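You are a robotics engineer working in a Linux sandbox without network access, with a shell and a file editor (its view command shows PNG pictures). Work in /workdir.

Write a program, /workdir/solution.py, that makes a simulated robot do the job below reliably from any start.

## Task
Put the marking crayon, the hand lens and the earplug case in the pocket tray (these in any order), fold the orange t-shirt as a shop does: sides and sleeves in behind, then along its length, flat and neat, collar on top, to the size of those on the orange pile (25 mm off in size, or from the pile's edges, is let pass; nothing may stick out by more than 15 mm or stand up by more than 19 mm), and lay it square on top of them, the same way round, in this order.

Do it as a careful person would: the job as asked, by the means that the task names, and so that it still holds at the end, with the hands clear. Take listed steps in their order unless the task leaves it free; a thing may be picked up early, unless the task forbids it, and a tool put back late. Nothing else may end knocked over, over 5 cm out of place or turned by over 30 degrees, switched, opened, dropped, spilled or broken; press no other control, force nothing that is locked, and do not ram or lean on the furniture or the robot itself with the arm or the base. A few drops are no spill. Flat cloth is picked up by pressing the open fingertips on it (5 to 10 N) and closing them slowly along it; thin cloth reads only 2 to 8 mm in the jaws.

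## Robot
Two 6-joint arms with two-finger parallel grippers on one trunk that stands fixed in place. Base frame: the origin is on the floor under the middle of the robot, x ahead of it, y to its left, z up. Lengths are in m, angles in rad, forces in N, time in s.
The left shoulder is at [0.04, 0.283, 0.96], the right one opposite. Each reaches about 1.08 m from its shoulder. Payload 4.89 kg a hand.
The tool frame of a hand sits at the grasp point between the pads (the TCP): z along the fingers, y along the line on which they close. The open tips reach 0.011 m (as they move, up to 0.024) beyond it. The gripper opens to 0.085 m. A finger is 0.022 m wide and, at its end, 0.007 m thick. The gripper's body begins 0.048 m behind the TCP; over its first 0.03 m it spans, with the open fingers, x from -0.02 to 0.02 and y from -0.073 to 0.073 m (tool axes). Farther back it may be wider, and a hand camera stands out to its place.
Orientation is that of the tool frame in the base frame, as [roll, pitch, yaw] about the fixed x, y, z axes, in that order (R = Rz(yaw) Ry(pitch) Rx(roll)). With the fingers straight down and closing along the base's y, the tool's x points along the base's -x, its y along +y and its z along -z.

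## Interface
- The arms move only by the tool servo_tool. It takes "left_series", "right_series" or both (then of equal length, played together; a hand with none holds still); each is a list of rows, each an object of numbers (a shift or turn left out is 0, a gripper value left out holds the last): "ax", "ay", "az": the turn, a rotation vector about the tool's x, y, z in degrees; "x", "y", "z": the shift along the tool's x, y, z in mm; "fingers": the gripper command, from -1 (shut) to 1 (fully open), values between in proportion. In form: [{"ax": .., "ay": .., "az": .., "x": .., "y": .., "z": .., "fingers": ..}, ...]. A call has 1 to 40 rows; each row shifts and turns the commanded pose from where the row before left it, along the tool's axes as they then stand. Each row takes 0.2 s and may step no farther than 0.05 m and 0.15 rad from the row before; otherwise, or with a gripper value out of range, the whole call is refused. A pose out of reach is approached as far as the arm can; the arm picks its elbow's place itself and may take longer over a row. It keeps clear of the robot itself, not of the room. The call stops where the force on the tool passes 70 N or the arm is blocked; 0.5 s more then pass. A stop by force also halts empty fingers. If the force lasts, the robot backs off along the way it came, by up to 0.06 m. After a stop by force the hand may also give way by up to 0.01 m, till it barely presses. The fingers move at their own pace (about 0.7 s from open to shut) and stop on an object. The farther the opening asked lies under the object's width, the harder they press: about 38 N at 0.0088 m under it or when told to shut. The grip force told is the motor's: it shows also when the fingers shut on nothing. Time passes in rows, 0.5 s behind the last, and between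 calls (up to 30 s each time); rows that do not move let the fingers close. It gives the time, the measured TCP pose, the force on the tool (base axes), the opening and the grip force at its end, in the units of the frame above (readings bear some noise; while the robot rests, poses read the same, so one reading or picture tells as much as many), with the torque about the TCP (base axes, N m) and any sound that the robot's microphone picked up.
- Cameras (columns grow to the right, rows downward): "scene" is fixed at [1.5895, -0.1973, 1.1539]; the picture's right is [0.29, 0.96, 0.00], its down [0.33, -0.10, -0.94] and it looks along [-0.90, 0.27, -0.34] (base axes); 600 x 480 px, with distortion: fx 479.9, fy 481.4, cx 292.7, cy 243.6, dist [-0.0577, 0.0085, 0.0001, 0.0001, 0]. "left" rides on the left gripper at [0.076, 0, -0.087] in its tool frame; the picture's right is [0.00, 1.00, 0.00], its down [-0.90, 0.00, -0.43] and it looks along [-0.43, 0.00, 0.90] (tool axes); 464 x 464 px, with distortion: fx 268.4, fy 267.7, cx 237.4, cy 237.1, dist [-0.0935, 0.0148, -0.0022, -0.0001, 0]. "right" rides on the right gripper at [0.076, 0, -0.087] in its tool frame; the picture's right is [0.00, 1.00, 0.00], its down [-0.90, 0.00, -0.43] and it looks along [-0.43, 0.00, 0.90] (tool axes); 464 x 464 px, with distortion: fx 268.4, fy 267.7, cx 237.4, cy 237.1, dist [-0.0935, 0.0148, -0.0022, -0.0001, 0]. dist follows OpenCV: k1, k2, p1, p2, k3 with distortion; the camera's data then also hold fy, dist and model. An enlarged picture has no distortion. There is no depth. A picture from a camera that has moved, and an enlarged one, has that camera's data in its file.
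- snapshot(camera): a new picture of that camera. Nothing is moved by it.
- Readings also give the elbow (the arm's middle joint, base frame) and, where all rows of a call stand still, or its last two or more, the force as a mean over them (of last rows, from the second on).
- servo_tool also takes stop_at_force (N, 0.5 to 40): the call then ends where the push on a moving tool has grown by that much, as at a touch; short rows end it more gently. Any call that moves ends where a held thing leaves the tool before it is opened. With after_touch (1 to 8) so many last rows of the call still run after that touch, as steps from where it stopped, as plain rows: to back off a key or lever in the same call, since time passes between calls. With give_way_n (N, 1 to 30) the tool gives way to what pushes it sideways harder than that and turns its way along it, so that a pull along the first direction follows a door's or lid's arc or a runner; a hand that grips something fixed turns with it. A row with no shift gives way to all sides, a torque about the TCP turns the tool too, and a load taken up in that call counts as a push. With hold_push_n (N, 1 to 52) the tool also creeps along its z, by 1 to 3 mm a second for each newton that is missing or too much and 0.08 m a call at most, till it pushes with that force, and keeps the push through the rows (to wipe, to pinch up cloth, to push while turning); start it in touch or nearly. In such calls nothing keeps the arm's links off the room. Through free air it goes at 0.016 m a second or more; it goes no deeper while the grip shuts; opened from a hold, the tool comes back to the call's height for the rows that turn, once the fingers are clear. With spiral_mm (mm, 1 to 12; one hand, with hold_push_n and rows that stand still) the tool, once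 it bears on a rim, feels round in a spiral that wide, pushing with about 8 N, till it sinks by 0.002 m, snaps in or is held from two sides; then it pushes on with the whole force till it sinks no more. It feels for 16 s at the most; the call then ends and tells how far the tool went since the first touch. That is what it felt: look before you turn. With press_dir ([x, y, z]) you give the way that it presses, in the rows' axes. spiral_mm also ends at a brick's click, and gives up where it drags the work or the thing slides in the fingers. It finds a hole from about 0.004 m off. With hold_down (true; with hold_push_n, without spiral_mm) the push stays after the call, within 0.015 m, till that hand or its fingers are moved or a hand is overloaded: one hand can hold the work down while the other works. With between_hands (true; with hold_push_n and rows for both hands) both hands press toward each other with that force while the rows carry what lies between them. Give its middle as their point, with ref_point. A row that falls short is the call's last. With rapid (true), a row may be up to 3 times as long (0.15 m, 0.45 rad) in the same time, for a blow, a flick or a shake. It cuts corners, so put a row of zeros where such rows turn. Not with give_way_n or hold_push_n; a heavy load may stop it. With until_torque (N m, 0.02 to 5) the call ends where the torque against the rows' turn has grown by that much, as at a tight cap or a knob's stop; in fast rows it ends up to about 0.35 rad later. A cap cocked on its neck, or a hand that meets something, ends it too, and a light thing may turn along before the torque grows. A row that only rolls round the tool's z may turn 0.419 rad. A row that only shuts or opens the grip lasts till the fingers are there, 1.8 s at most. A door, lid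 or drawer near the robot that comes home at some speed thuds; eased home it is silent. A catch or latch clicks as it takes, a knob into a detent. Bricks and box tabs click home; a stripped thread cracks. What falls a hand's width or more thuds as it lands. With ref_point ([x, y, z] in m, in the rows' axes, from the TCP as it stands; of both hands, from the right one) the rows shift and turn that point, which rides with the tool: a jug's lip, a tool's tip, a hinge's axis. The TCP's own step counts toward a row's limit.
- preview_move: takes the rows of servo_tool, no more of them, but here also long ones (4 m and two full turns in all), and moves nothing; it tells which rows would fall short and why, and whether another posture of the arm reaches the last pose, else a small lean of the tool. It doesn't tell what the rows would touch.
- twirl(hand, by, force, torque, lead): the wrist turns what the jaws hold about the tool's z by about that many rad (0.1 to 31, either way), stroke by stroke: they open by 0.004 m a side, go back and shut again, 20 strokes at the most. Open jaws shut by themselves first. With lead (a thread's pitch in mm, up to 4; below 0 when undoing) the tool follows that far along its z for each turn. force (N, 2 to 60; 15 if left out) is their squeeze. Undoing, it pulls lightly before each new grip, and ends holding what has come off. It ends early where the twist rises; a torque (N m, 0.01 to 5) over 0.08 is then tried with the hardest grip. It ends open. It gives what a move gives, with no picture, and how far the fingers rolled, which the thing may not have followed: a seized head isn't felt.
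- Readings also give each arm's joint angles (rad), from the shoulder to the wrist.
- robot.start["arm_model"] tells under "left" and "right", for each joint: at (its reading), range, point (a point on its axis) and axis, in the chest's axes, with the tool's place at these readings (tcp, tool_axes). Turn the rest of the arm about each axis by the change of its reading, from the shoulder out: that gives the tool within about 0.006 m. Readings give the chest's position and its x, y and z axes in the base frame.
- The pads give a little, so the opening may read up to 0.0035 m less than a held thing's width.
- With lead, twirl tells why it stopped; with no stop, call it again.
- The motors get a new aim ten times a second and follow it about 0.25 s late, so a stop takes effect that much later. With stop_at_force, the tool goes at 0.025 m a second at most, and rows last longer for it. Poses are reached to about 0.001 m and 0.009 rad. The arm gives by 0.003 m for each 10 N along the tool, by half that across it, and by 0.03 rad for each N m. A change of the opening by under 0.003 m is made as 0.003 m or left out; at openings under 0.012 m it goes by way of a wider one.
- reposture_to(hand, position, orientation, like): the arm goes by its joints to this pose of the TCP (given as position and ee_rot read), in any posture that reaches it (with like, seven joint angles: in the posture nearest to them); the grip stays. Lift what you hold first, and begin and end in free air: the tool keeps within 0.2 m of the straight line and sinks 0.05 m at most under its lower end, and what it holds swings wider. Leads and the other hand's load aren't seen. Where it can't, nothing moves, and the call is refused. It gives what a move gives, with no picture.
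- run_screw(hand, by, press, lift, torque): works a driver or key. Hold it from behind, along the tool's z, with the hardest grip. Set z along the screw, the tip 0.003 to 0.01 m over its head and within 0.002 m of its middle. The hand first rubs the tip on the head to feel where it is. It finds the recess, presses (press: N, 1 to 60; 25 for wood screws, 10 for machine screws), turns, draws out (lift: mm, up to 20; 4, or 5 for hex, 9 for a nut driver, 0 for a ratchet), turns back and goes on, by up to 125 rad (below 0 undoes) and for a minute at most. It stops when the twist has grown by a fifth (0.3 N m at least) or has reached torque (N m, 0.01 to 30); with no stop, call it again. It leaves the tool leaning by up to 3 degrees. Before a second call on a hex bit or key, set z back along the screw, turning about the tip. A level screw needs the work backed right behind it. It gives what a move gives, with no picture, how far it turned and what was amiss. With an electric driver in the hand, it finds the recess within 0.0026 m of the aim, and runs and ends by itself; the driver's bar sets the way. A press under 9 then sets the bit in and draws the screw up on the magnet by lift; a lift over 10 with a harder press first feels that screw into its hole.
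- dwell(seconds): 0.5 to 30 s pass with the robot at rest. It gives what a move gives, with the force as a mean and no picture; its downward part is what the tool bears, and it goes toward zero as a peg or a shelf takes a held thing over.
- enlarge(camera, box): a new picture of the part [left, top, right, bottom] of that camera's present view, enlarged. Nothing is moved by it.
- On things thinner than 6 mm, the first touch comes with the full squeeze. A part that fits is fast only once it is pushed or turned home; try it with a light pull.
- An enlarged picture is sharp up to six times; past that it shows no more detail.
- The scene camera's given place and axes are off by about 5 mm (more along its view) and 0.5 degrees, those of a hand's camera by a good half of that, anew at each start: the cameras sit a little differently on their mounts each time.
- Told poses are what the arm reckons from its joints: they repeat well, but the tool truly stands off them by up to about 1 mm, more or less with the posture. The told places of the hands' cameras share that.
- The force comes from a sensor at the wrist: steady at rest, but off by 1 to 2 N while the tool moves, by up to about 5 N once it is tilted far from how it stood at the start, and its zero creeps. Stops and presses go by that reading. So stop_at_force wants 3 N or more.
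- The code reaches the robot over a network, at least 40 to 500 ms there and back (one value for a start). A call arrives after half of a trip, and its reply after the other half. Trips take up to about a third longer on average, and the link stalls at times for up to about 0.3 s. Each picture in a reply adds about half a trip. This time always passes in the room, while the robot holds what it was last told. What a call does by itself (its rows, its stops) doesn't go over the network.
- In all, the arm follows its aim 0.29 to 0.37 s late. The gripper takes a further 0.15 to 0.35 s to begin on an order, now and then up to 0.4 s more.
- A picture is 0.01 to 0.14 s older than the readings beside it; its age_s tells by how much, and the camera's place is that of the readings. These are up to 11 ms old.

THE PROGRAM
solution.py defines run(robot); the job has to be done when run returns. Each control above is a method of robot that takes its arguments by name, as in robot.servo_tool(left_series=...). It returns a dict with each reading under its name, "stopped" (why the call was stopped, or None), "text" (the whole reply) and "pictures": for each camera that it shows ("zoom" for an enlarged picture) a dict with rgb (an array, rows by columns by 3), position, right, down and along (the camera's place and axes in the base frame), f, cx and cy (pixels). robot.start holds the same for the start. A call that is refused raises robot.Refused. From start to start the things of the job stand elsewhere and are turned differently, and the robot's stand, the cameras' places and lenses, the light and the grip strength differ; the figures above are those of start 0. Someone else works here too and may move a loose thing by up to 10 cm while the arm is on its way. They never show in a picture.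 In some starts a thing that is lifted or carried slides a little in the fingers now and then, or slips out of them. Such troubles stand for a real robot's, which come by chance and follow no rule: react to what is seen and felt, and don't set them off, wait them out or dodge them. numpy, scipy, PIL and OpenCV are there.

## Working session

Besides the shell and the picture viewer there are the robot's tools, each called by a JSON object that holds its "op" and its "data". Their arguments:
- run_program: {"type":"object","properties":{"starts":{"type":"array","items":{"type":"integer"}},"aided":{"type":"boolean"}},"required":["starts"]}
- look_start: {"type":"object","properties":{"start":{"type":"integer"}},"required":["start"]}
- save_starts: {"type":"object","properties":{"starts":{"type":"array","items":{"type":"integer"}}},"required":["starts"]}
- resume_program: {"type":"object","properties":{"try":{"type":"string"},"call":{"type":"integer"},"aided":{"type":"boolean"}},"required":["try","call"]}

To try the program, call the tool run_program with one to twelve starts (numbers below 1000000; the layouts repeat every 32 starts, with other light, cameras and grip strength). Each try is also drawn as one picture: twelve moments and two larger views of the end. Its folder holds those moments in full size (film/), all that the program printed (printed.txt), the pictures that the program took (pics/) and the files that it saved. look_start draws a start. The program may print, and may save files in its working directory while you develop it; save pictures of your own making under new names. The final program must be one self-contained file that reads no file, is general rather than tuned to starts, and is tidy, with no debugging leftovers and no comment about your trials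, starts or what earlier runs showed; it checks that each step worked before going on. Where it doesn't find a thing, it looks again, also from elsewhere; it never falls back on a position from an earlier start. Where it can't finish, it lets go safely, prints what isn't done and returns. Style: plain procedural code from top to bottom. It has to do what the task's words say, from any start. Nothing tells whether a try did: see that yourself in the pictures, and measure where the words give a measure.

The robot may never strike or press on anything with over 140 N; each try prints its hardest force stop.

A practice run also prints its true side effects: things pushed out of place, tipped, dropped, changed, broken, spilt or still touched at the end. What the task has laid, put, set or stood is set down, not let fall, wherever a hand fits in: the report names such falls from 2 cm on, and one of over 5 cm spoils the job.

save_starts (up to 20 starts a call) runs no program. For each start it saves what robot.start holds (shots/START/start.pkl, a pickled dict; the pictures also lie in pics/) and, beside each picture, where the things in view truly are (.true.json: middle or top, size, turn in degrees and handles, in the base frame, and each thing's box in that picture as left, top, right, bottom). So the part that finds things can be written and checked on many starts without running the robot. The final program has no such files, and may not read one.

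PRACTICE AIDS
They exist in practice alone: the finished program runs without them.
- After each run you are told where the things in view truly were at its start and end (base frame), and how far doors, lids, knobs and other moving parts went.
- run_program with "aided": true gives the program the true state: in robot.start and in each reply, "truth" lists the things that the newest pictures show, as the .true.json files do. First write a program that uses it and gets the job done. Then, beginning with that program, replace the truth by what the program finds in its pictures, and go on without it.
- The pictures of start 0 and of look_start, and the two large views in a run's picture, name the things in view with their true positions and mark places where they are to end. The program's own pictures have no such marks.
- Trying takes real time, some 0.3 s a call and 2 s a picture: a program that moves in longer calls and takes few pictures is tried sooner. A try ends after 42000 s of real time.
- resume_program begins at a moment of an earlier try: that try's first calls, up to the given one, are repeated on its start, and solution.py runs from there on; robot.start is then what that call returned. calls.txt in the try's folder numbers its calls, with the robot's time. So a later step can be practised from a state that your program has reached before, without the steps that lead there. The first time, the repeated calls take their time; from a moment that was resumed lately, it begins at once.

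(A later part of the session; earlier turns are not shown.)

View /workdir/tmp/a.png

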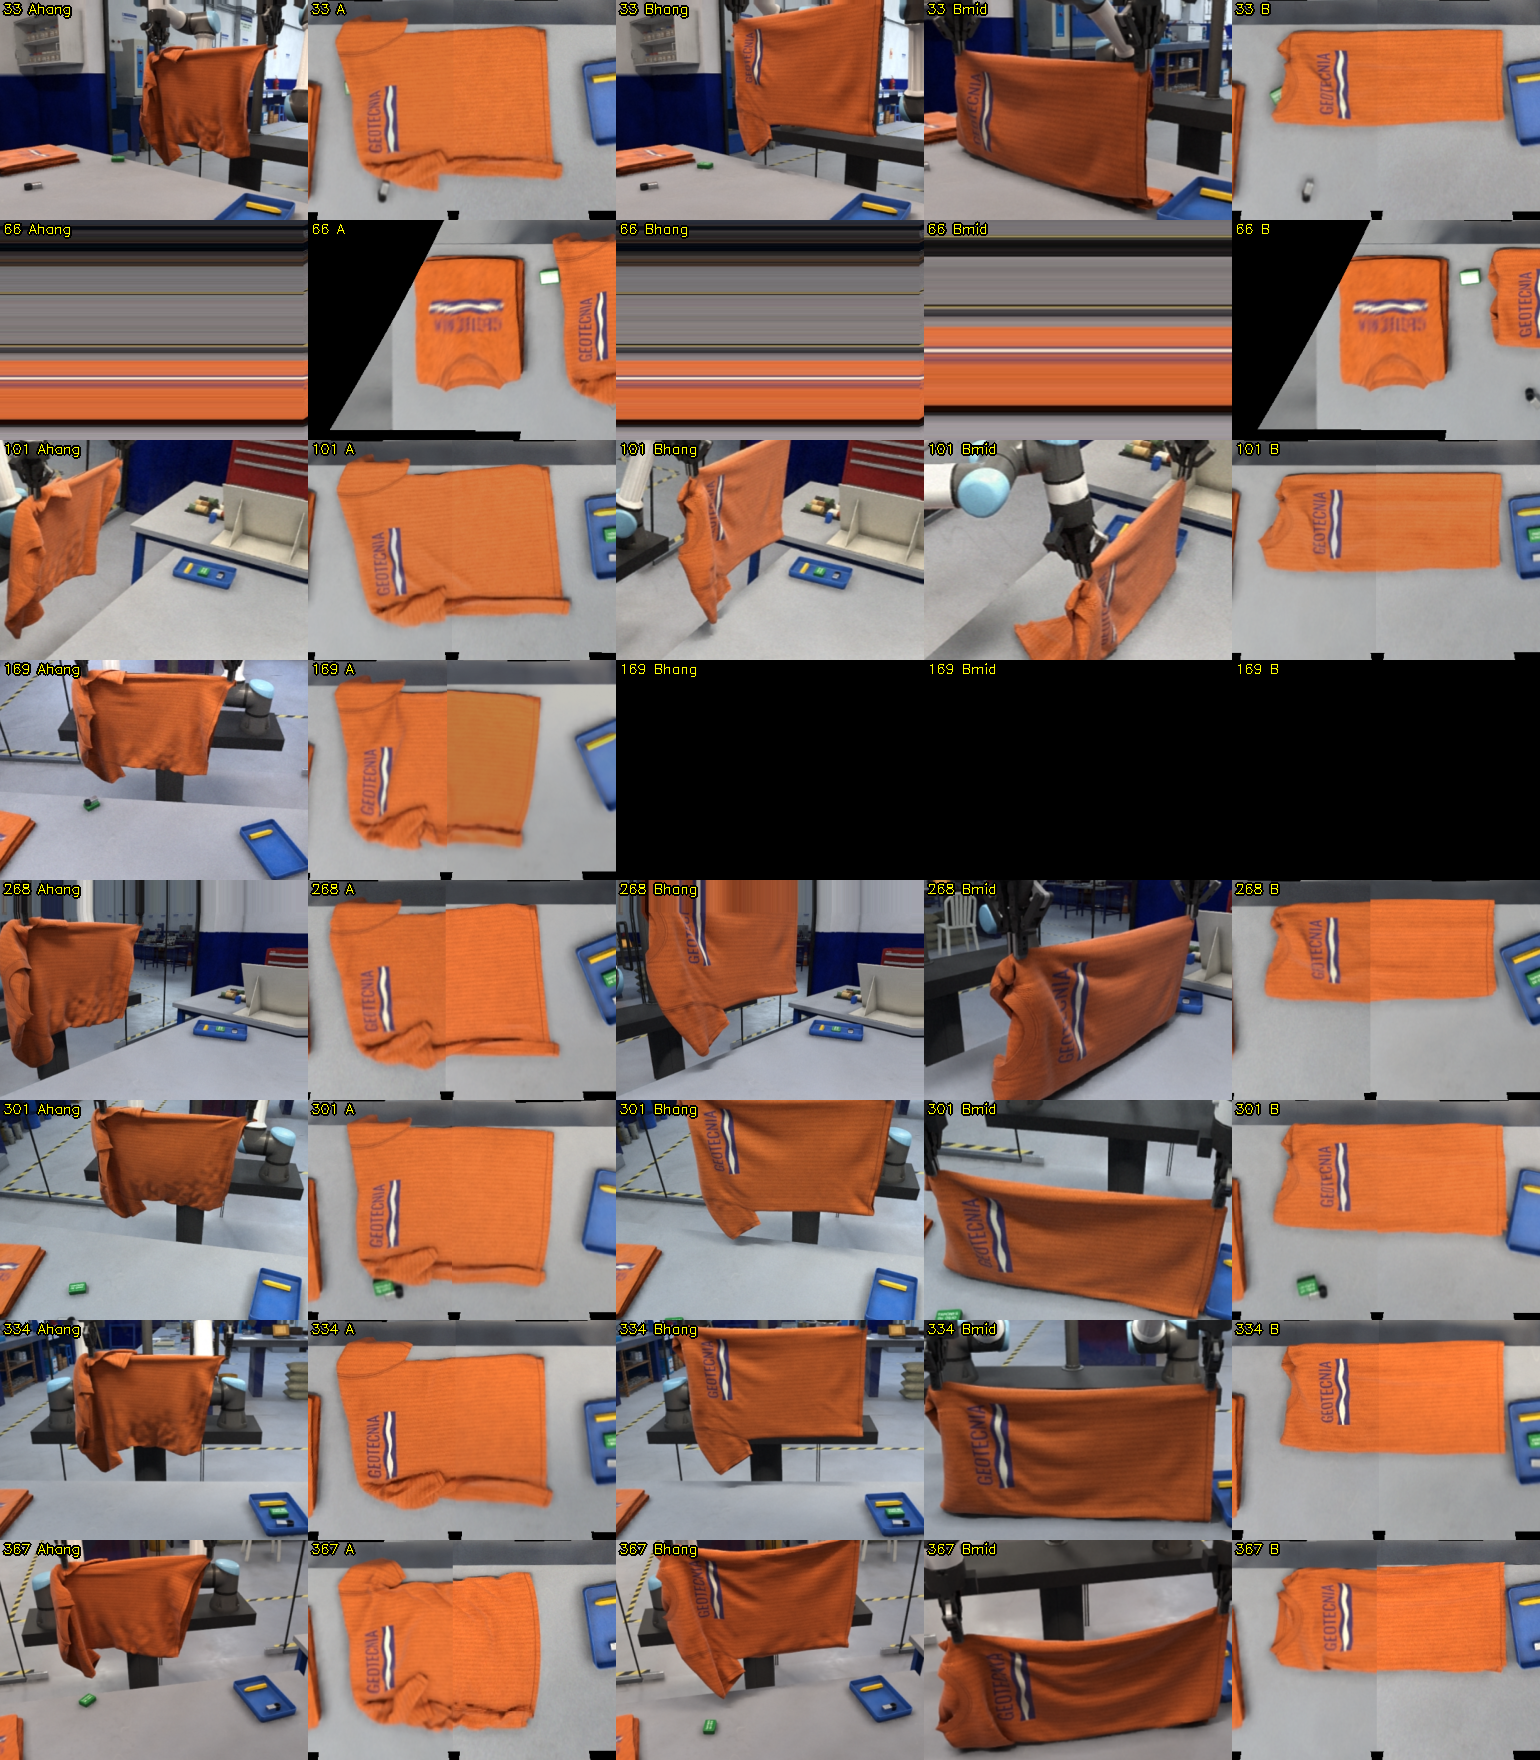

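```bash
cd /workdir && sed -i "s/array\\\\(\\\\\[\\\\s\*(\[-\\\\d.\]+),/array\\\\(\\\\[\\\\s*([-\\\\d.]+)\\\\s*,/" dev/sheet.py && grep -n "findall" dev/sheet.py && python3 dev/sheet.py 012 tmp/a.png B,Dlift,Dhang,Dover,Dlaid,D 33,66,101,268,301,334,367 190
```

```text
14:        yt=float(re.findall(r'array\(\[\s*([-\d.]+)\s*,\s*([-\d.]+)',l)[0][1])
```

View /workdir/tmp/a.png

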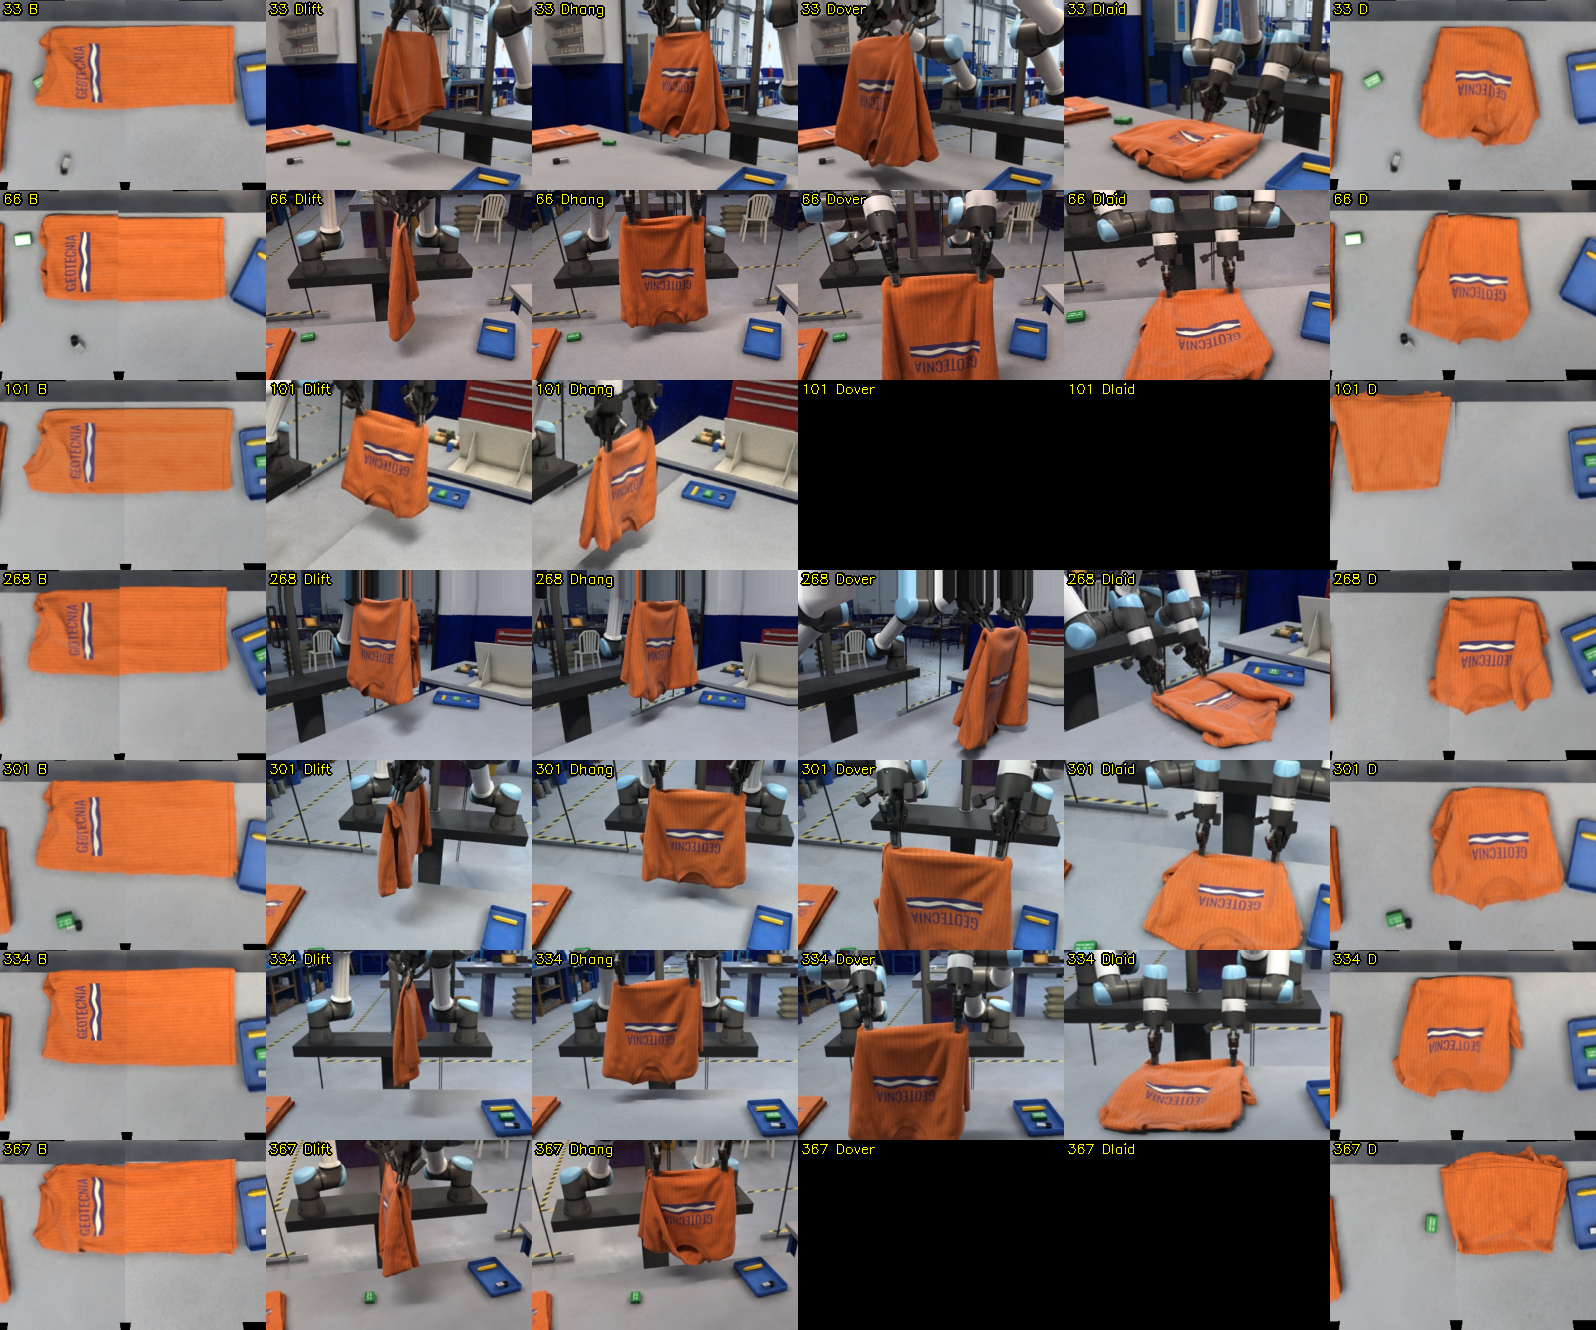

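```bash
cd /workdir
python3 dev/sheet.py 012 tmp/a.png H,A,B 33,101,268,334 360; sed -n 1,200p src/x1.py | grep -n -A28 "def spread\|def open_\|def cycle_a" | head -80
```

```text
(no output)
```

View /workdir/tmp/a.png

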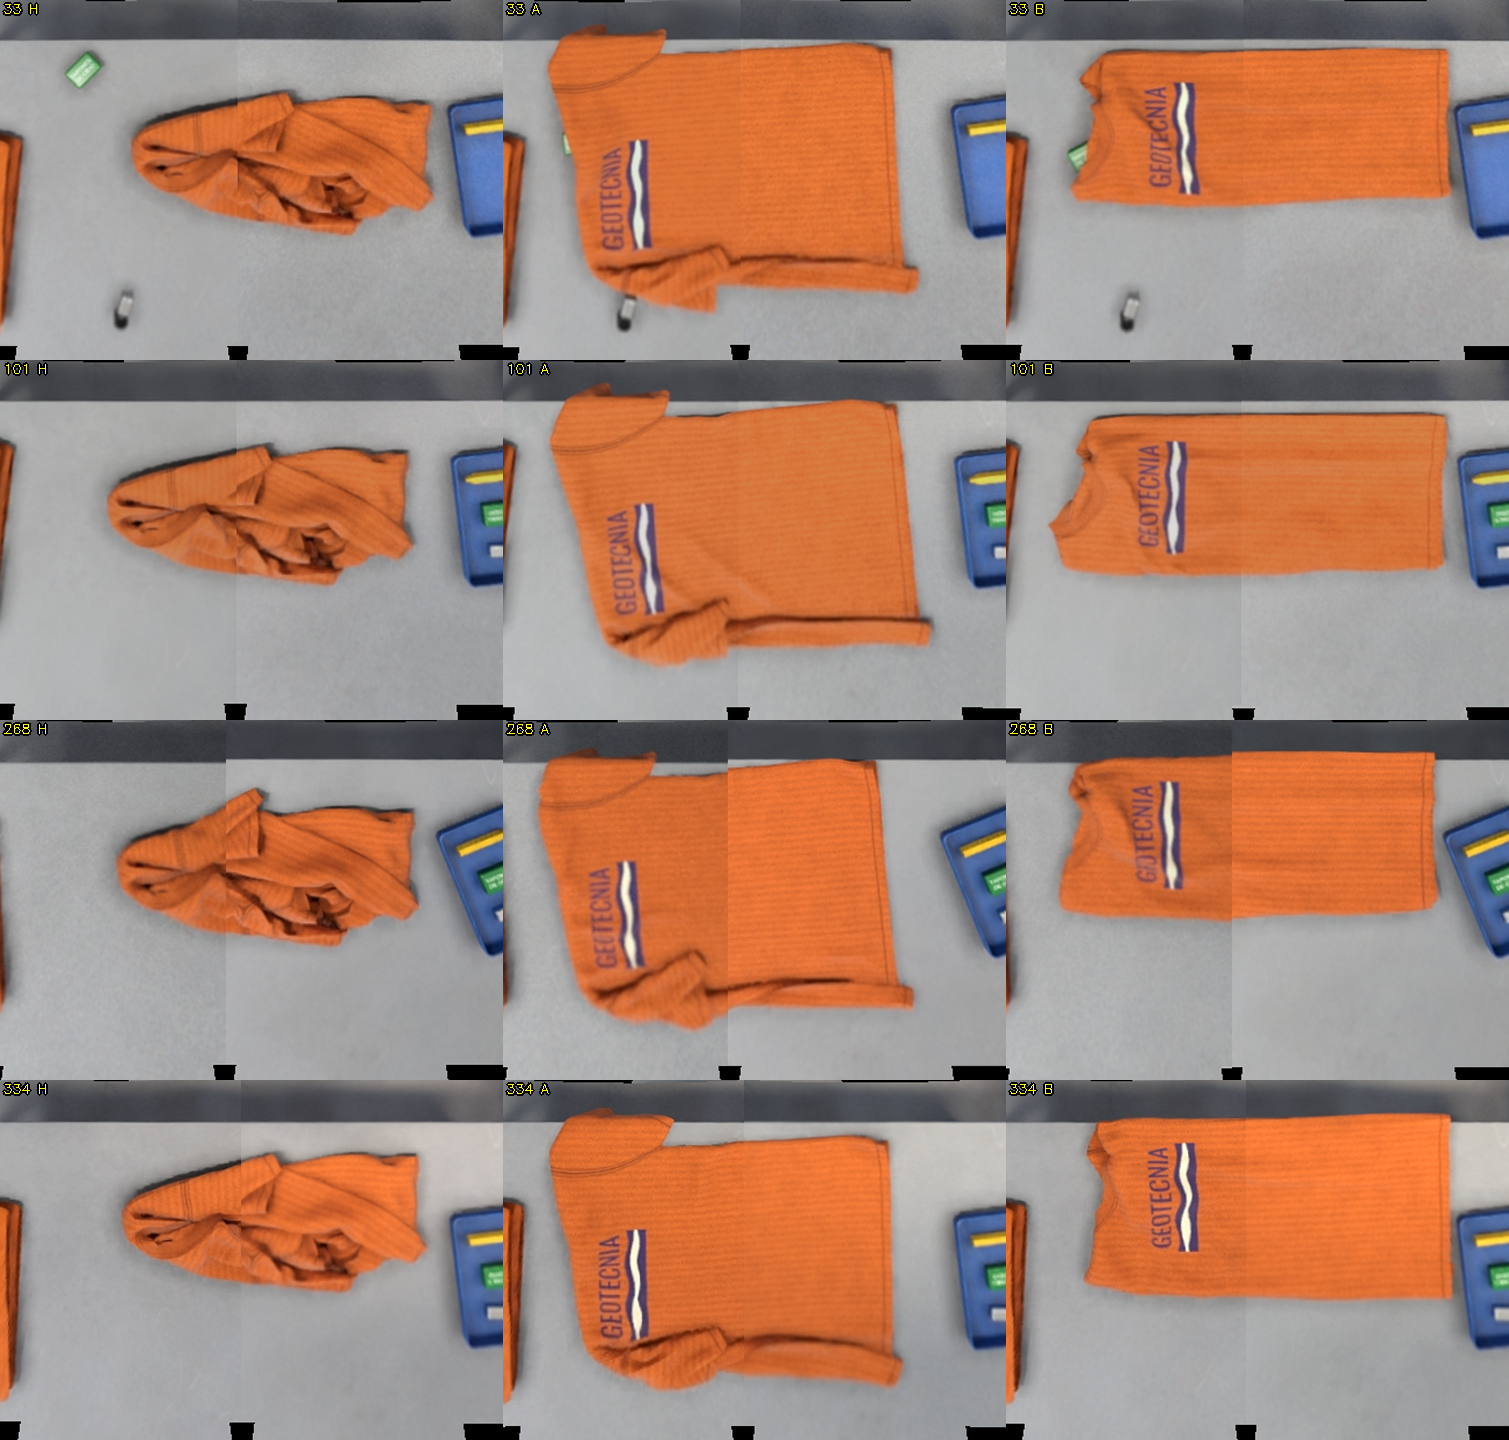

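```bash
cd /workdir && cat dev/view.py dev/heapfit.py; ls runs/007_start*/ | head -30; python3 - <<'E'
import sys,pickle,cv2,numpy as np
sys.path.insert(0,'/workdir/dev'); from view import *
from heapfit import fit
ims=[]
for s in (1,22):
    p,t=pickle.load(open(f'/workdir/runs/007_start{s}/heap.pkl','rb'))
    print(p['rgb'].shape,p['position'],p['f'])
    im=p['rgb'][:,:,::-1]
    ims.append(cv2.resize(im,(1400,int(1400*im.shape[0]/im.shape[1])),interpolation=cv2.INTER_CUBIC))
cv2.imwrite('/workdir/tmp/a.png',np.vstack(ims))
E
```

```text
import sys; sys.path.insert(0,'/workdir/dev')
from lib0 import *
def grid(im,x0,y0,res,step=0.1):
    im=im[:,:,::-1].copy()
    for x in np.arange(np.ceil(x0/step)*step,x0+im.shape[0]*res,step):
        r=int(round((x-x0)/res)); cv2.line(im,(0,r),(8,r),(0,255,0),1); cv2.putText(im,'%.2f'%x,(10,r+4),0,0.4,(0,255,0),1)
        for y in np.arange(np.ceil(y0/step)*step,y0+im.shape[1]*res,step):
            cv2.drawMarker(im,(int(round((y-y0)/res)),r),(0,255,0),cv2.MARKER_CROSS,5,1)
    for y in np.arange(np.ceil(y0/step)*step,y0+im.shape[1]*res,step):
        c=int(round((y-y0)/res)); cv2.putText(im,'%.2f'%y,(c-15,12),0,0.4,(0,255,0),1)
    return im
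def mark(im,truth,x0,y0,res):
    for t in truth or []:
        if t['name']=='orange t-shirt':
            for k,p in enumerate(t['own_corners']+[t['neck']]):
                c=(int((p[1]-y0)/res),int((p[0]-x0)/res)); cv2.circle(im,c,4,(255,255,0),1); cv2.putText(im,'0123N'[k],(c[0]+5,c[1]),0,0.5,(255,255,0),1)
def top(f,z=0.745,box=(0.5,1.3,-0.8,0.7),res=0.0015):
    pic,truth=pickle.load(open(f,'rb'))
    im=grid(ortho(pic,z,*box,res),box[0],box[2],res); mark(im,truth,box[0],box[2],res)
    return im
import sys,glob,pickle; sys.path.insert(0,'/workdir/dev')
from view import *
import json
def T(n):
    out={}
    for f in glob.glob(f'/workdir/shots/{n}/pics/*.true.json'):
        d=json.load(open(f)); d=d if isinstance(d,list) else d.get('things',d)
        for t in d: out.setdefault(t['name'],t)
    return out
def key(n): t=T(n)['orange t-shirt']; return np.array(t['own_corners']+[t['neck']])[:,:2]
def fit(n):
    A,B=key(0),key(n); a,b=A-A.mean(0),B-B.mean(0)
    th=np.arctan2((a[:,0]*b[:,1]-a[:,1]*b[:,0]).sum(),(a*b).sum()); R=np.array([[np.cos(th),np.sin(th)],[-np.sin(th),np.cos(th)]])
    return lambda p:(np.array(p)-A.mean(0))@R+B.mean(0),np.degrees(th)
if __name__=='__main__':
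  ims=[]
  for s in (1,20):
    pic,truth=pickle.load(open(f'runs/007_start{s}/heap.pkl','rb')); f,th=fit(s); c=f((0.76,0.02))
    x0,y0=c[0]-0.17,c[1]-0.32; res=0.0006
    im=grid(ortho(pic,0.752,x0,x0+0.33,y0,y0+0.66,res),x0,y0,res,0.05); mark(im,truth,x0,y0,res)
    for p in ((0.715,-0.14),(0.803,0.255),(0.811,0.264)):
        q=f(p); cv2.circle(im,(int((q[1]-y0)/res),int((q[0]-x0)/res)),5,(255,0,255),2)
    ims.append(im[:549,:1099]); print(th,pic['position'])
  cv2.imwrite('tmp/a.png',np.vstack(ims))
runs/007_start1/:
calls.txt
film
film.png
gl.pkl
gl.png
gr.pkl
gr.png
heap.pkl
heap.png
lens.pkl
lens.png
o_l.pkl
o_l.png
o_r.pkl
o_r.png
pics
printed.txt
solution.py

runs/007_start14/:
calls.txt
film
film.png
gl.pkl
gl.png
gr.pkl
gr.png
heap.pkl
heap.png
(464, 464, 3) [0.6443 0.1888 1.2075] 274.3
(464, 464, 3) [0.6428 0.1867 1.2068] 274.5
```

View /workdir/tmp/a.png

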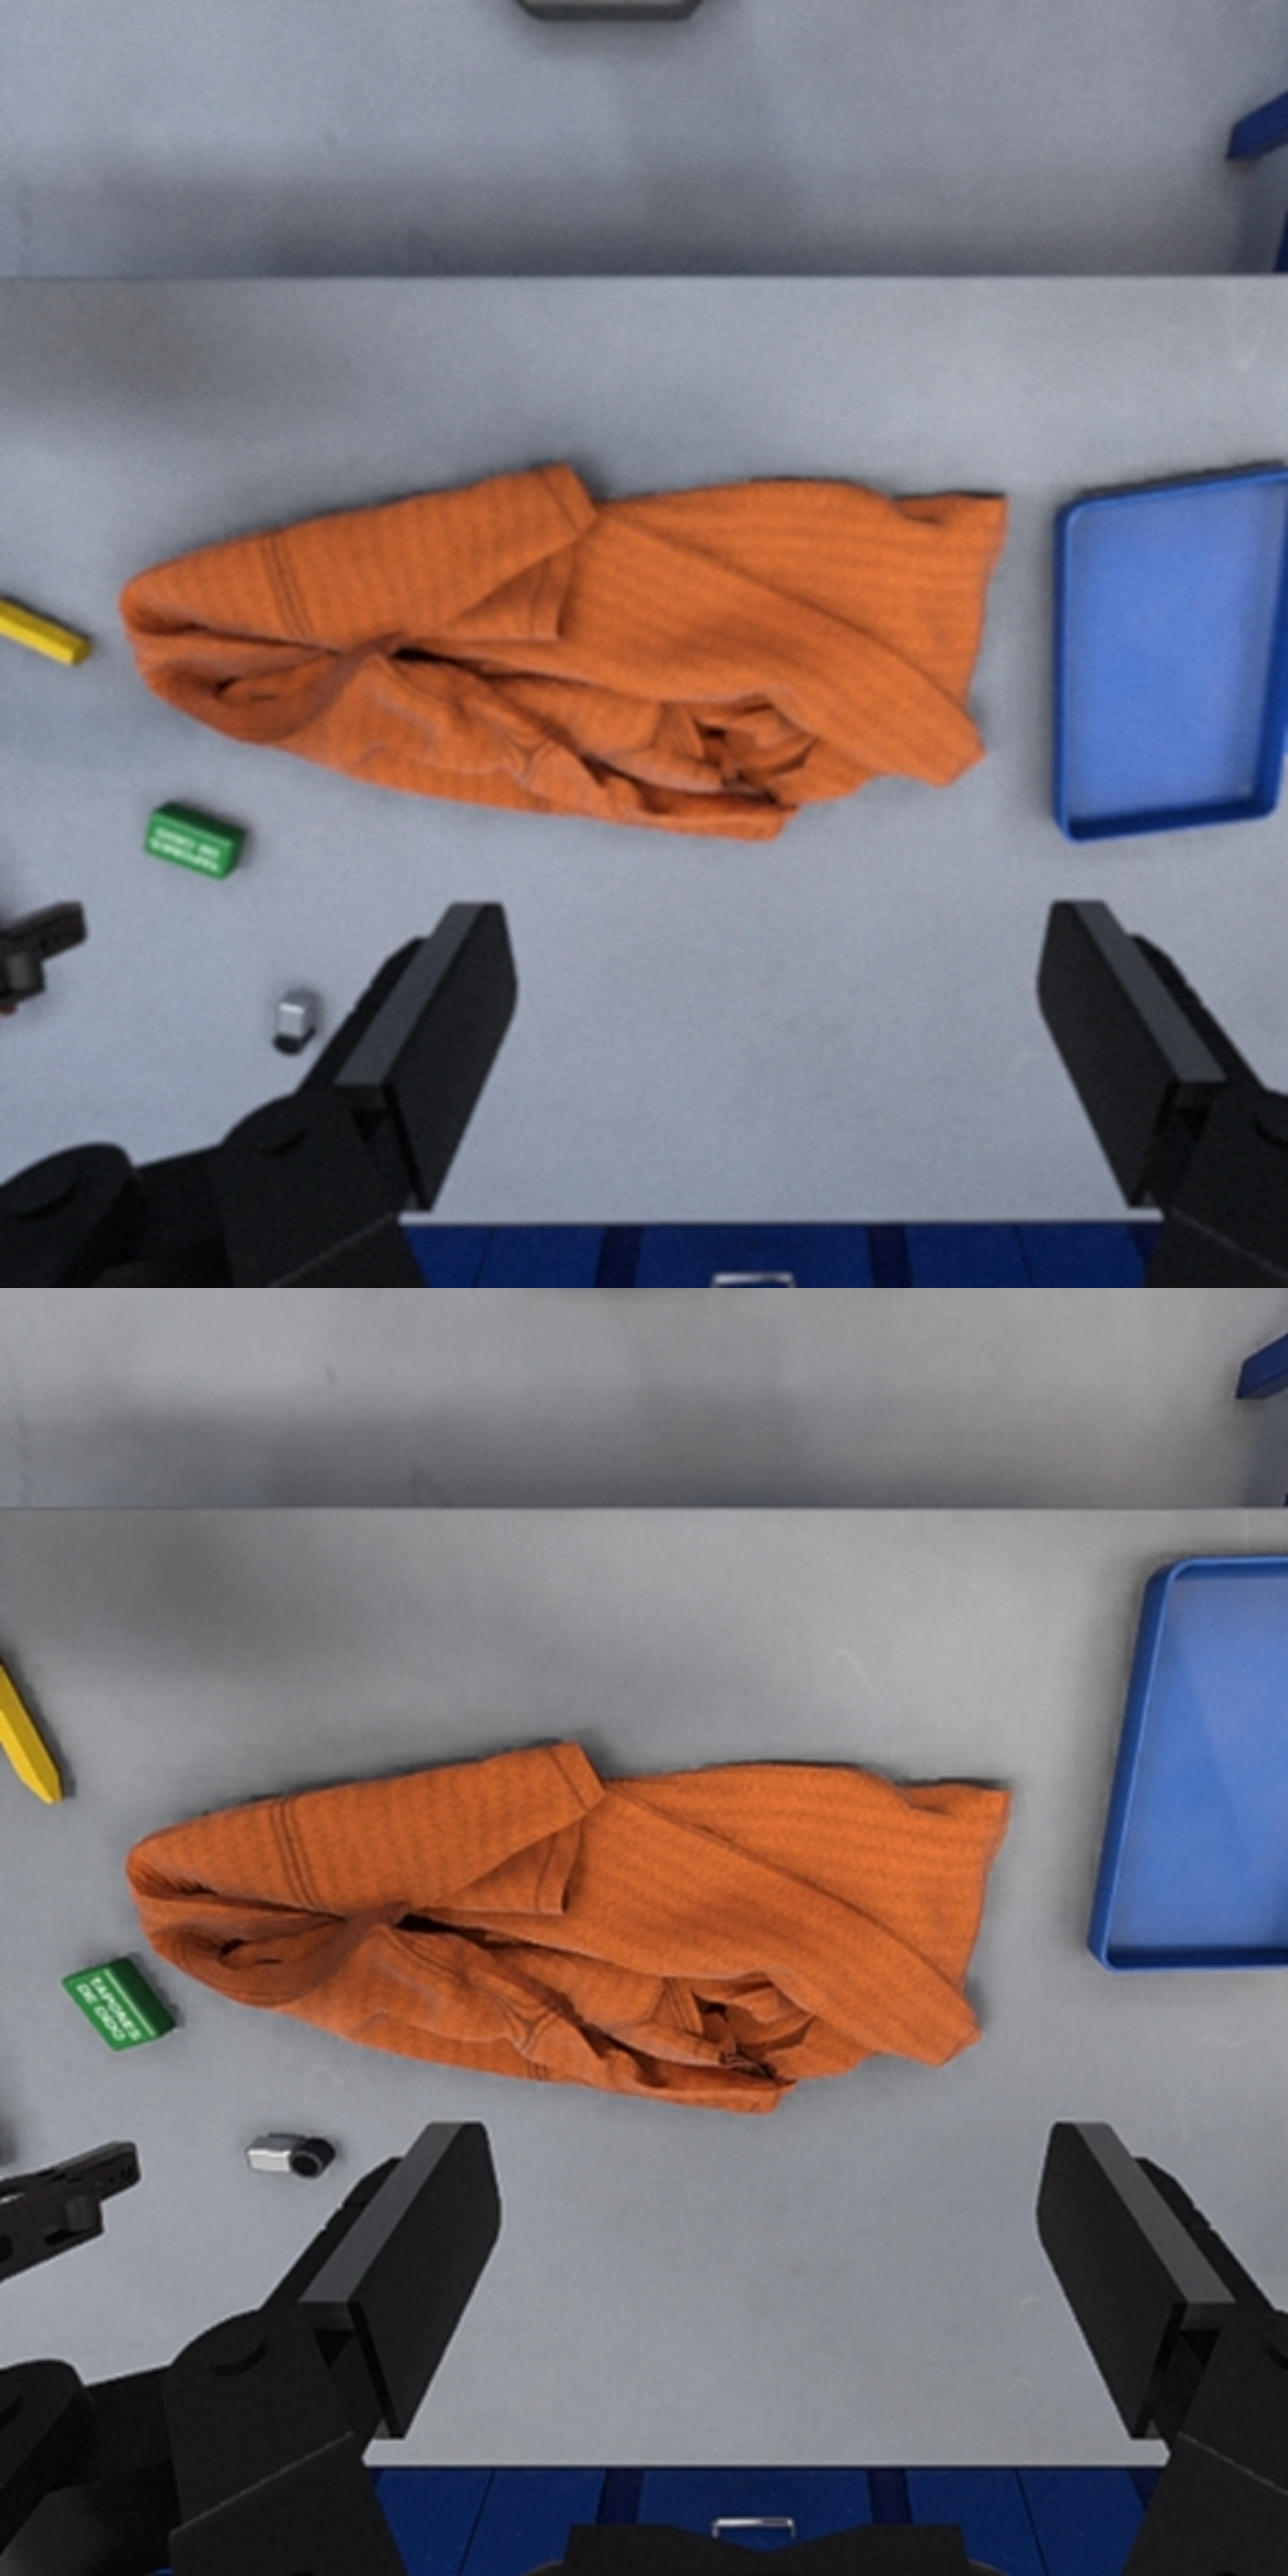

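```bash
cd /workdir && for s in 33 66 135 169 235 301 367; do echo "== $s"; awk '/ITEMS FAIL/{exit} {print}' runs/012_start$s/log.txt | grep -a -E "close|relay|slide|picked|STOP" | sed -E "s/'length.*'width': [0-9.]+//; s/F\[[^]]*\]//g; s/array//g" | cut -c1-170 | head -14; done
```

```text
== 33
[24|9.4] close right marking crayon {'centre': ([ 0.75633868, -0.2770712 ]), , 'heading': 58.570438385009766} [ 0.756 -0.277  0.768 58.57   0.     0.   ]
[34|15.4] picked l [0.501 0.6   1.079]  g85.2/0 | r [ 0.756 -0.277  0.767]  g8.4/0
[53|25.3] close right marking crayon {'centre': ([ 0.82050958, -0.28686066]), , 'heading': 57.14427947998047} [ 0.821 -0.287  0.768 57.144  0.     0.   ]
[64|31.8] picked l [0.501 0.601 1.08 ]  g85.2/0 | r [ 0.82  -0.286  0.783]  g18.7/34
[65|31.8] relay [ 0.632 -0.274] [  0.632  -0.274   0.768 -44.597   0.      0.   ]
[98|51.3] close left marking crayon {'centre': ([ 0.63150012, -0.27399997]), , 'heading': -45.0} [  0.632  -0.274   0.768 -45.      0.     -0.   ]
[108|59.2] picked l [ 0.632 -0.274  0.783]  g18.7/35 | r [ 0.501 -0.6    1.08 ]  g85.2/0
[139|78.4] close right earplug case {'centre': ([ 0.91340015, -0.21020004]), , 'heading': 63.43495178222656} [ 0.913 -0.21   0.766 63.435  0.     0.   ]
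[149|85.5] picked l [0.499 0.601 1.08 ]  g85.2/0 | r [ 0.914 -0.21   0.782]  g37.9/43
[149|85.5] relay [ 0.632 -0.274] [  0.632  -0.274   0.766 -44.597   0.      0.   ]
[179|103.9] close left earplug case None None
[194|113.3] close left earplug case None None
[208|121.6] close left earplug case None None
[232|133.6] close left earplug case None None
== 66
[29|11.2] close left marking crayon {'centre': ([ 0.68901611, -0.23856667]), , 'heading': -17.24146270751953} [  0.689  -0.239   0.768 -17.241   0.     -0.   ]
[41|17.7] picked l [ 0.689 -0.238  0.783]  g18.8/32 | r [ 0.5   -0.601  1.081]  g85.1/0
[81|36.6] close right earplug case {'centre': ([ 0.80108771, -0.27015045]), , 'heading': 24.22774314880371} [ 0.801 -0.27   0.766 24.228  0.     0.   ]
[97|43.3] picked l [0.501 0.598 1.081]  g85.1/0 | r [ 0.802 -0.27   0.781]  g38.1/36
[97|43.3] relay [ 0.63  -0.276] [  0.63   -0.276   0.766 -44.798   0.      0.   ]
[125|60.3] close left earplug case None None
[137|67.8] close left earplug case None None
[151|76.5] close left earplug case None None
[163|83.7] close left earplug case None None
[177|92.1] close left earplug case None None
[191|100.4] close left earplug case None None
[202|106.7] close left earplug case None None
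[216|114.9] close left earplug case None None
[232|122.8] close left earplug case None None
== 135
[28|11.3] close right marking crayon {'centre': ([ 0.68922662, -0.40634824]), , 'heading': 71.91654968261719} [ 0.689 -0.406  0.768 71.917  0.     0.   ]
[42|18.2] picked l [0.5   0.6   1.081]  g85.3/0 | r [ 0.689 -0.406  0.783]  g18.7/35
[42|18.2] relay [ 0.636 -0.318] [  0.636  -0.318   0.768 -46.548   0.      0.   ]
[84|37.8] close left marking crayon {'centre': ([ 0.6336413 , -0.31837146]), , 'heading': -46.397178649902344} [  0.633  -0.317   0.768 -46.397   2.759  -2.897]
[94|43.8] picked l [ 0.632 -0.317  0.783]  g18.7/35 | r [ 0.499 -0.6    1.081]  g85.3/0
[127|60.8] close right earplug case {'centre': ([ 0.87841022, -0.45520447]), , 'heading': 2.862405300140381} [  0.878  -0.455   0.763 -87.138   0.     -0.   ]
[138|69.2] picked l [0.503 0.601 1.08 ]  g84.7/0 | r [ 0.878 -0.455  0.779]  g54.7/39
[138|69.2] relay [ 0.636 -0.318] [ 0.636 -0.318  0.763 43.452  0.     0.   ]
[168|87.4] close left earplug case None None
[182|96.5] close left earplug case None None
[195|104.2] close left earplug case None None
[209|113.0] close right hand lens {'centre': ([ 0.88103002, -0.38768804]), 'heading': -52.0, } [  0.881  -0.388   0.767 -52.      0.     -0.   ]
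[220|119.8] picked l [0.501 0.6   1.078]  g84.7/0 | r [ 0.88  -0.387  0.783]  g22.1/31
[221|119.8] relay [ 0.636 -0.33 ] [  0.636  -0.33    0.767 -47.107   0.      0.   ]
== 169
[35|15.3] close right marking crayon {'centre': ([ 0.68862415, -0.30457837]), , 'heading': 40.971736907958984} [ 0.689 -0.305  0.768 40.972  0.     0.   ]
[49|23.8] picked l [0.499 0.598 1.08 ]  g85.3/0 | r [ 0.688 -0.304  0.783]  g18.7/39
[49|23.8] relay [ 0.632 -0.274] [  0.632  -0.274   0.768 -44.597   0.      0.   ]
[91|45.1] close left marking crayon {'centre': ([ 0.62836517, -0.27315256]), , 'heading': -44.21517562866211} [  0.628  -0.273   0.768 -44.215   0.     -0.   ]
[102|53.6] picked l [ 0.629 -0.273  0.782]  g18.7/39 | r [ 0.501 -0.6    1.079]  g85.3/0
[136|74.5] close right earplug case {'centre': ([ 0.8815061 , -0.33961078]), , 'heading': 3.1798300743103027} [ 0.882 -0.34   0.766  3.18   0.     0.   ]
[148|83.7] picked l [0.5  0.6  1.08]  g85.3/0 | r [ 0.881 -0.34   0.781]  g38.0/43
[148|83.7] relay [ 0.632 -0.274] [  0.632  -0.274   0.766 -44.597   0.      0.   ]
[180|103.8] close left earplug case None None
[197|114.3] close left earplug case None None
[214|124.5] close left earplug case None None
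[235|135.5] close right hand lens {'centre': ([ 0.93111236, -0.27735748]), 'heading': -24.0, } [  0.931  -0.277   0.767 -24.      0.     -0.   ]
[253|144.6] picked l [0.5   0.6   1.084]  g85.3/0 | r [ 0.931 -0.278  0.782]  g23.7/43
[253|144.6] relay [ 0.632 -0.274] [  0.632  -0.274   0.767 -44.597   0.      0.   ]
== 235
[32|13.5] close right marking crayon {'centre': ([ 0.71290833, -0.42097253]), , 'heading': -16.699241638183594} [  0.713  -0.421   0.768 -16.699   0.     -0.   ]
[47|21.8] picked l [0.5   0.6   1.079]  g85.0/0 | r [ 0.713 -0.421  0.782]  g18.7/30
[48|21.8] relay [ 0.636 -0.294] [  0.636  -0.294   0.768 -45.395   0.      0.   ]
[89|42.2] close left marking crayon {'centre': ([ 0.63550012, -0.28749997]), , 'heading': -45.0} [  0.636  -0.287   0.768 -45.      0.     -0.   ]
[102|50.5] picked l [ 0.635 -0.287  0.782]  g18.7/38 | r [ 0.501 -0.6    1.079]  g85.0/0
[143|74.1] close right earplug case None None
[158|84.5] close right earplug case None None
[172|93.5] close right earplug case None None
[189|104.5] close right earplug case None None
[204|114.1] close right earplug case None None
[220|123.8] close right earplug case None None
[235|133.2] close right earplug case None None
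[252|142.9] close right earplug case None None
[271|152.8] close right earplug case None None
== 301
[36|14.6] close left marking crayon {'centre': ([ 0.66814478, -0.25473425]), , 'heading': 33.690067291259766} [ 0.668 -0.255  0.768 33.69   0.     0.   ]
[49|20.7] picked l [ 0.669 -0.255  0.782]  g18.8/34 | r [ 0.5   -0.597  1.079]  g85.2/0
[94|41.1] close right earplug case None None
[111|49.6] close right earplug case None None
[126|58.8] close right earplug case None None
[140|67.2] close right earplug case None None
[153|75.0] close right earplug case None None
[166|83.1] close right earplug case None None
[179|90.8] close right earplug case None None
[192|97.6] close right earplug case None None
[206|106.2] close right earplug case None None
[221|114.1] close right earplug case None None
[236|122.8] close right earplug case None None
[250|130.4] close right earplug case None None
== 367
[29|12.4] close left marking crayon {'centre': ([ 0.63841748, -0.24095428]), , 'heading': -47.41950607299805} [  0.638  -0.241   0.768 -47.42    0.     -0.   ]
[42|20.5] picked l [ 0.638 -0.241  0.782]  g18.9/30 | r [ 0.5   -0.6    1.081]  g85.3/0
[83|41.6] close right hand lens {'centre': ([ 0.93264965, -0.34498977]), 'heading': 8.0, } [ 0.933 -0.345  0.767  8.     0.     0.   ]
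[93|49.0] picked l [0.501 0.599 1.08 ]  g85.3/0 | r [ 0.932 -0.345  0.782]  g22.1/20
[94|49.0] relay [ 0.636 -0.272] [  0.636  -0.272   0.767 -44.295   0.      0.   ]
[123|67.0] close left hand lens {'centre': ([ 0.63289623, -0.2630077 ]), 'heading': -44.0, } [  0.633  -0.263   0.767 -44.      0.     -0.   ]
[134|74.7] picked l [ 0.633 -0.264  0.783]  g22.1/20 | r [ 0.5   -0.6    1.081]  g85.3/0
[183|100.5] close right earplug case {'centre': ([ 0.7019621 , -0.37103427]), , 'heading': 3.5763344764709473} [ 0.702 -0.371  0.766  3.576  0.     0.   ]
[194|107.7] picked l [0.502 0.601 1.079]  g85.3/0 | r [ 0.702 -0.371  0.782]  g38.0/34
[194|107.7] relay [ 0.636 -0.272] [  0.636  -0.272   0.766 -44.295   0.      0.   ]
[226|125.4] close left earplug case None None
[247|134.8] close left earplug case None None
[282|150.8] close left earplug case None None
[303|160.5] close left earplug case None None
```

```bash
cd /workdir && ls runs/012_start0/p0[01]* | tr '\n' ' '; python3 - <<'E'
import sys,pickle,cv2,numpy as np,glob
ims=[]
for f in ('012_start0/p012*','012_start0/p015*','012_start0/p018*'):
    p,t=pickle.load(open(glob.glob('/workdir/runs/'+f)[0],'rb')); print(f,p['position'],p['along'],p['camera'])
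    ims.append(p['rgb'][:,:,::-1])
cv2.imwrite('/workdir/tmp/a.png',np.hstack(ims))
E
```

```text
runs/012_start0/p001__left.pkl runs/012_start0/p002__right.pkl runs/012_start0/p003_I_left.pkl runs/012_start0/p004_I_right.pkl runs/012_start0/p005_I_left.pkl runs/012_start0/p006_I_left.pkl runs/012_start0/p007_I_left.pkl runs/012_start0/p008_I_right.pkl runs/012_start0/p009_I_right.pkl runs/012_start0/p010_I_left.pkl runs/012_start0/p011_I_right.pkl runs/012_start0/p012_I_left.pkl runs/012_start0/p013_I_left.pkl runs/012_start0/p014_I_right.pkl runs/012_start0/p015_I_left.pkl runs/012_start0/p016_I_left.pkl runs/012_start0/p017_I_right.pkl runs/012_start0/p018_I_left.pkl runs/012_start0/p019_I_left.pkl 012_start0/p012* [ 0.5746 -0.2273  0.9481] [ 0.3059 -0.3017 -0.903 ] left
012_start0/p015* [ 0.5778 -0.2257  0.9478] [ 0.3064 -0.3042 -0.9021] left
012_start0/p018* [ 0.5754 -0.2277  0.9488] [ 0.307  -0.3059 -0.9013] left
```

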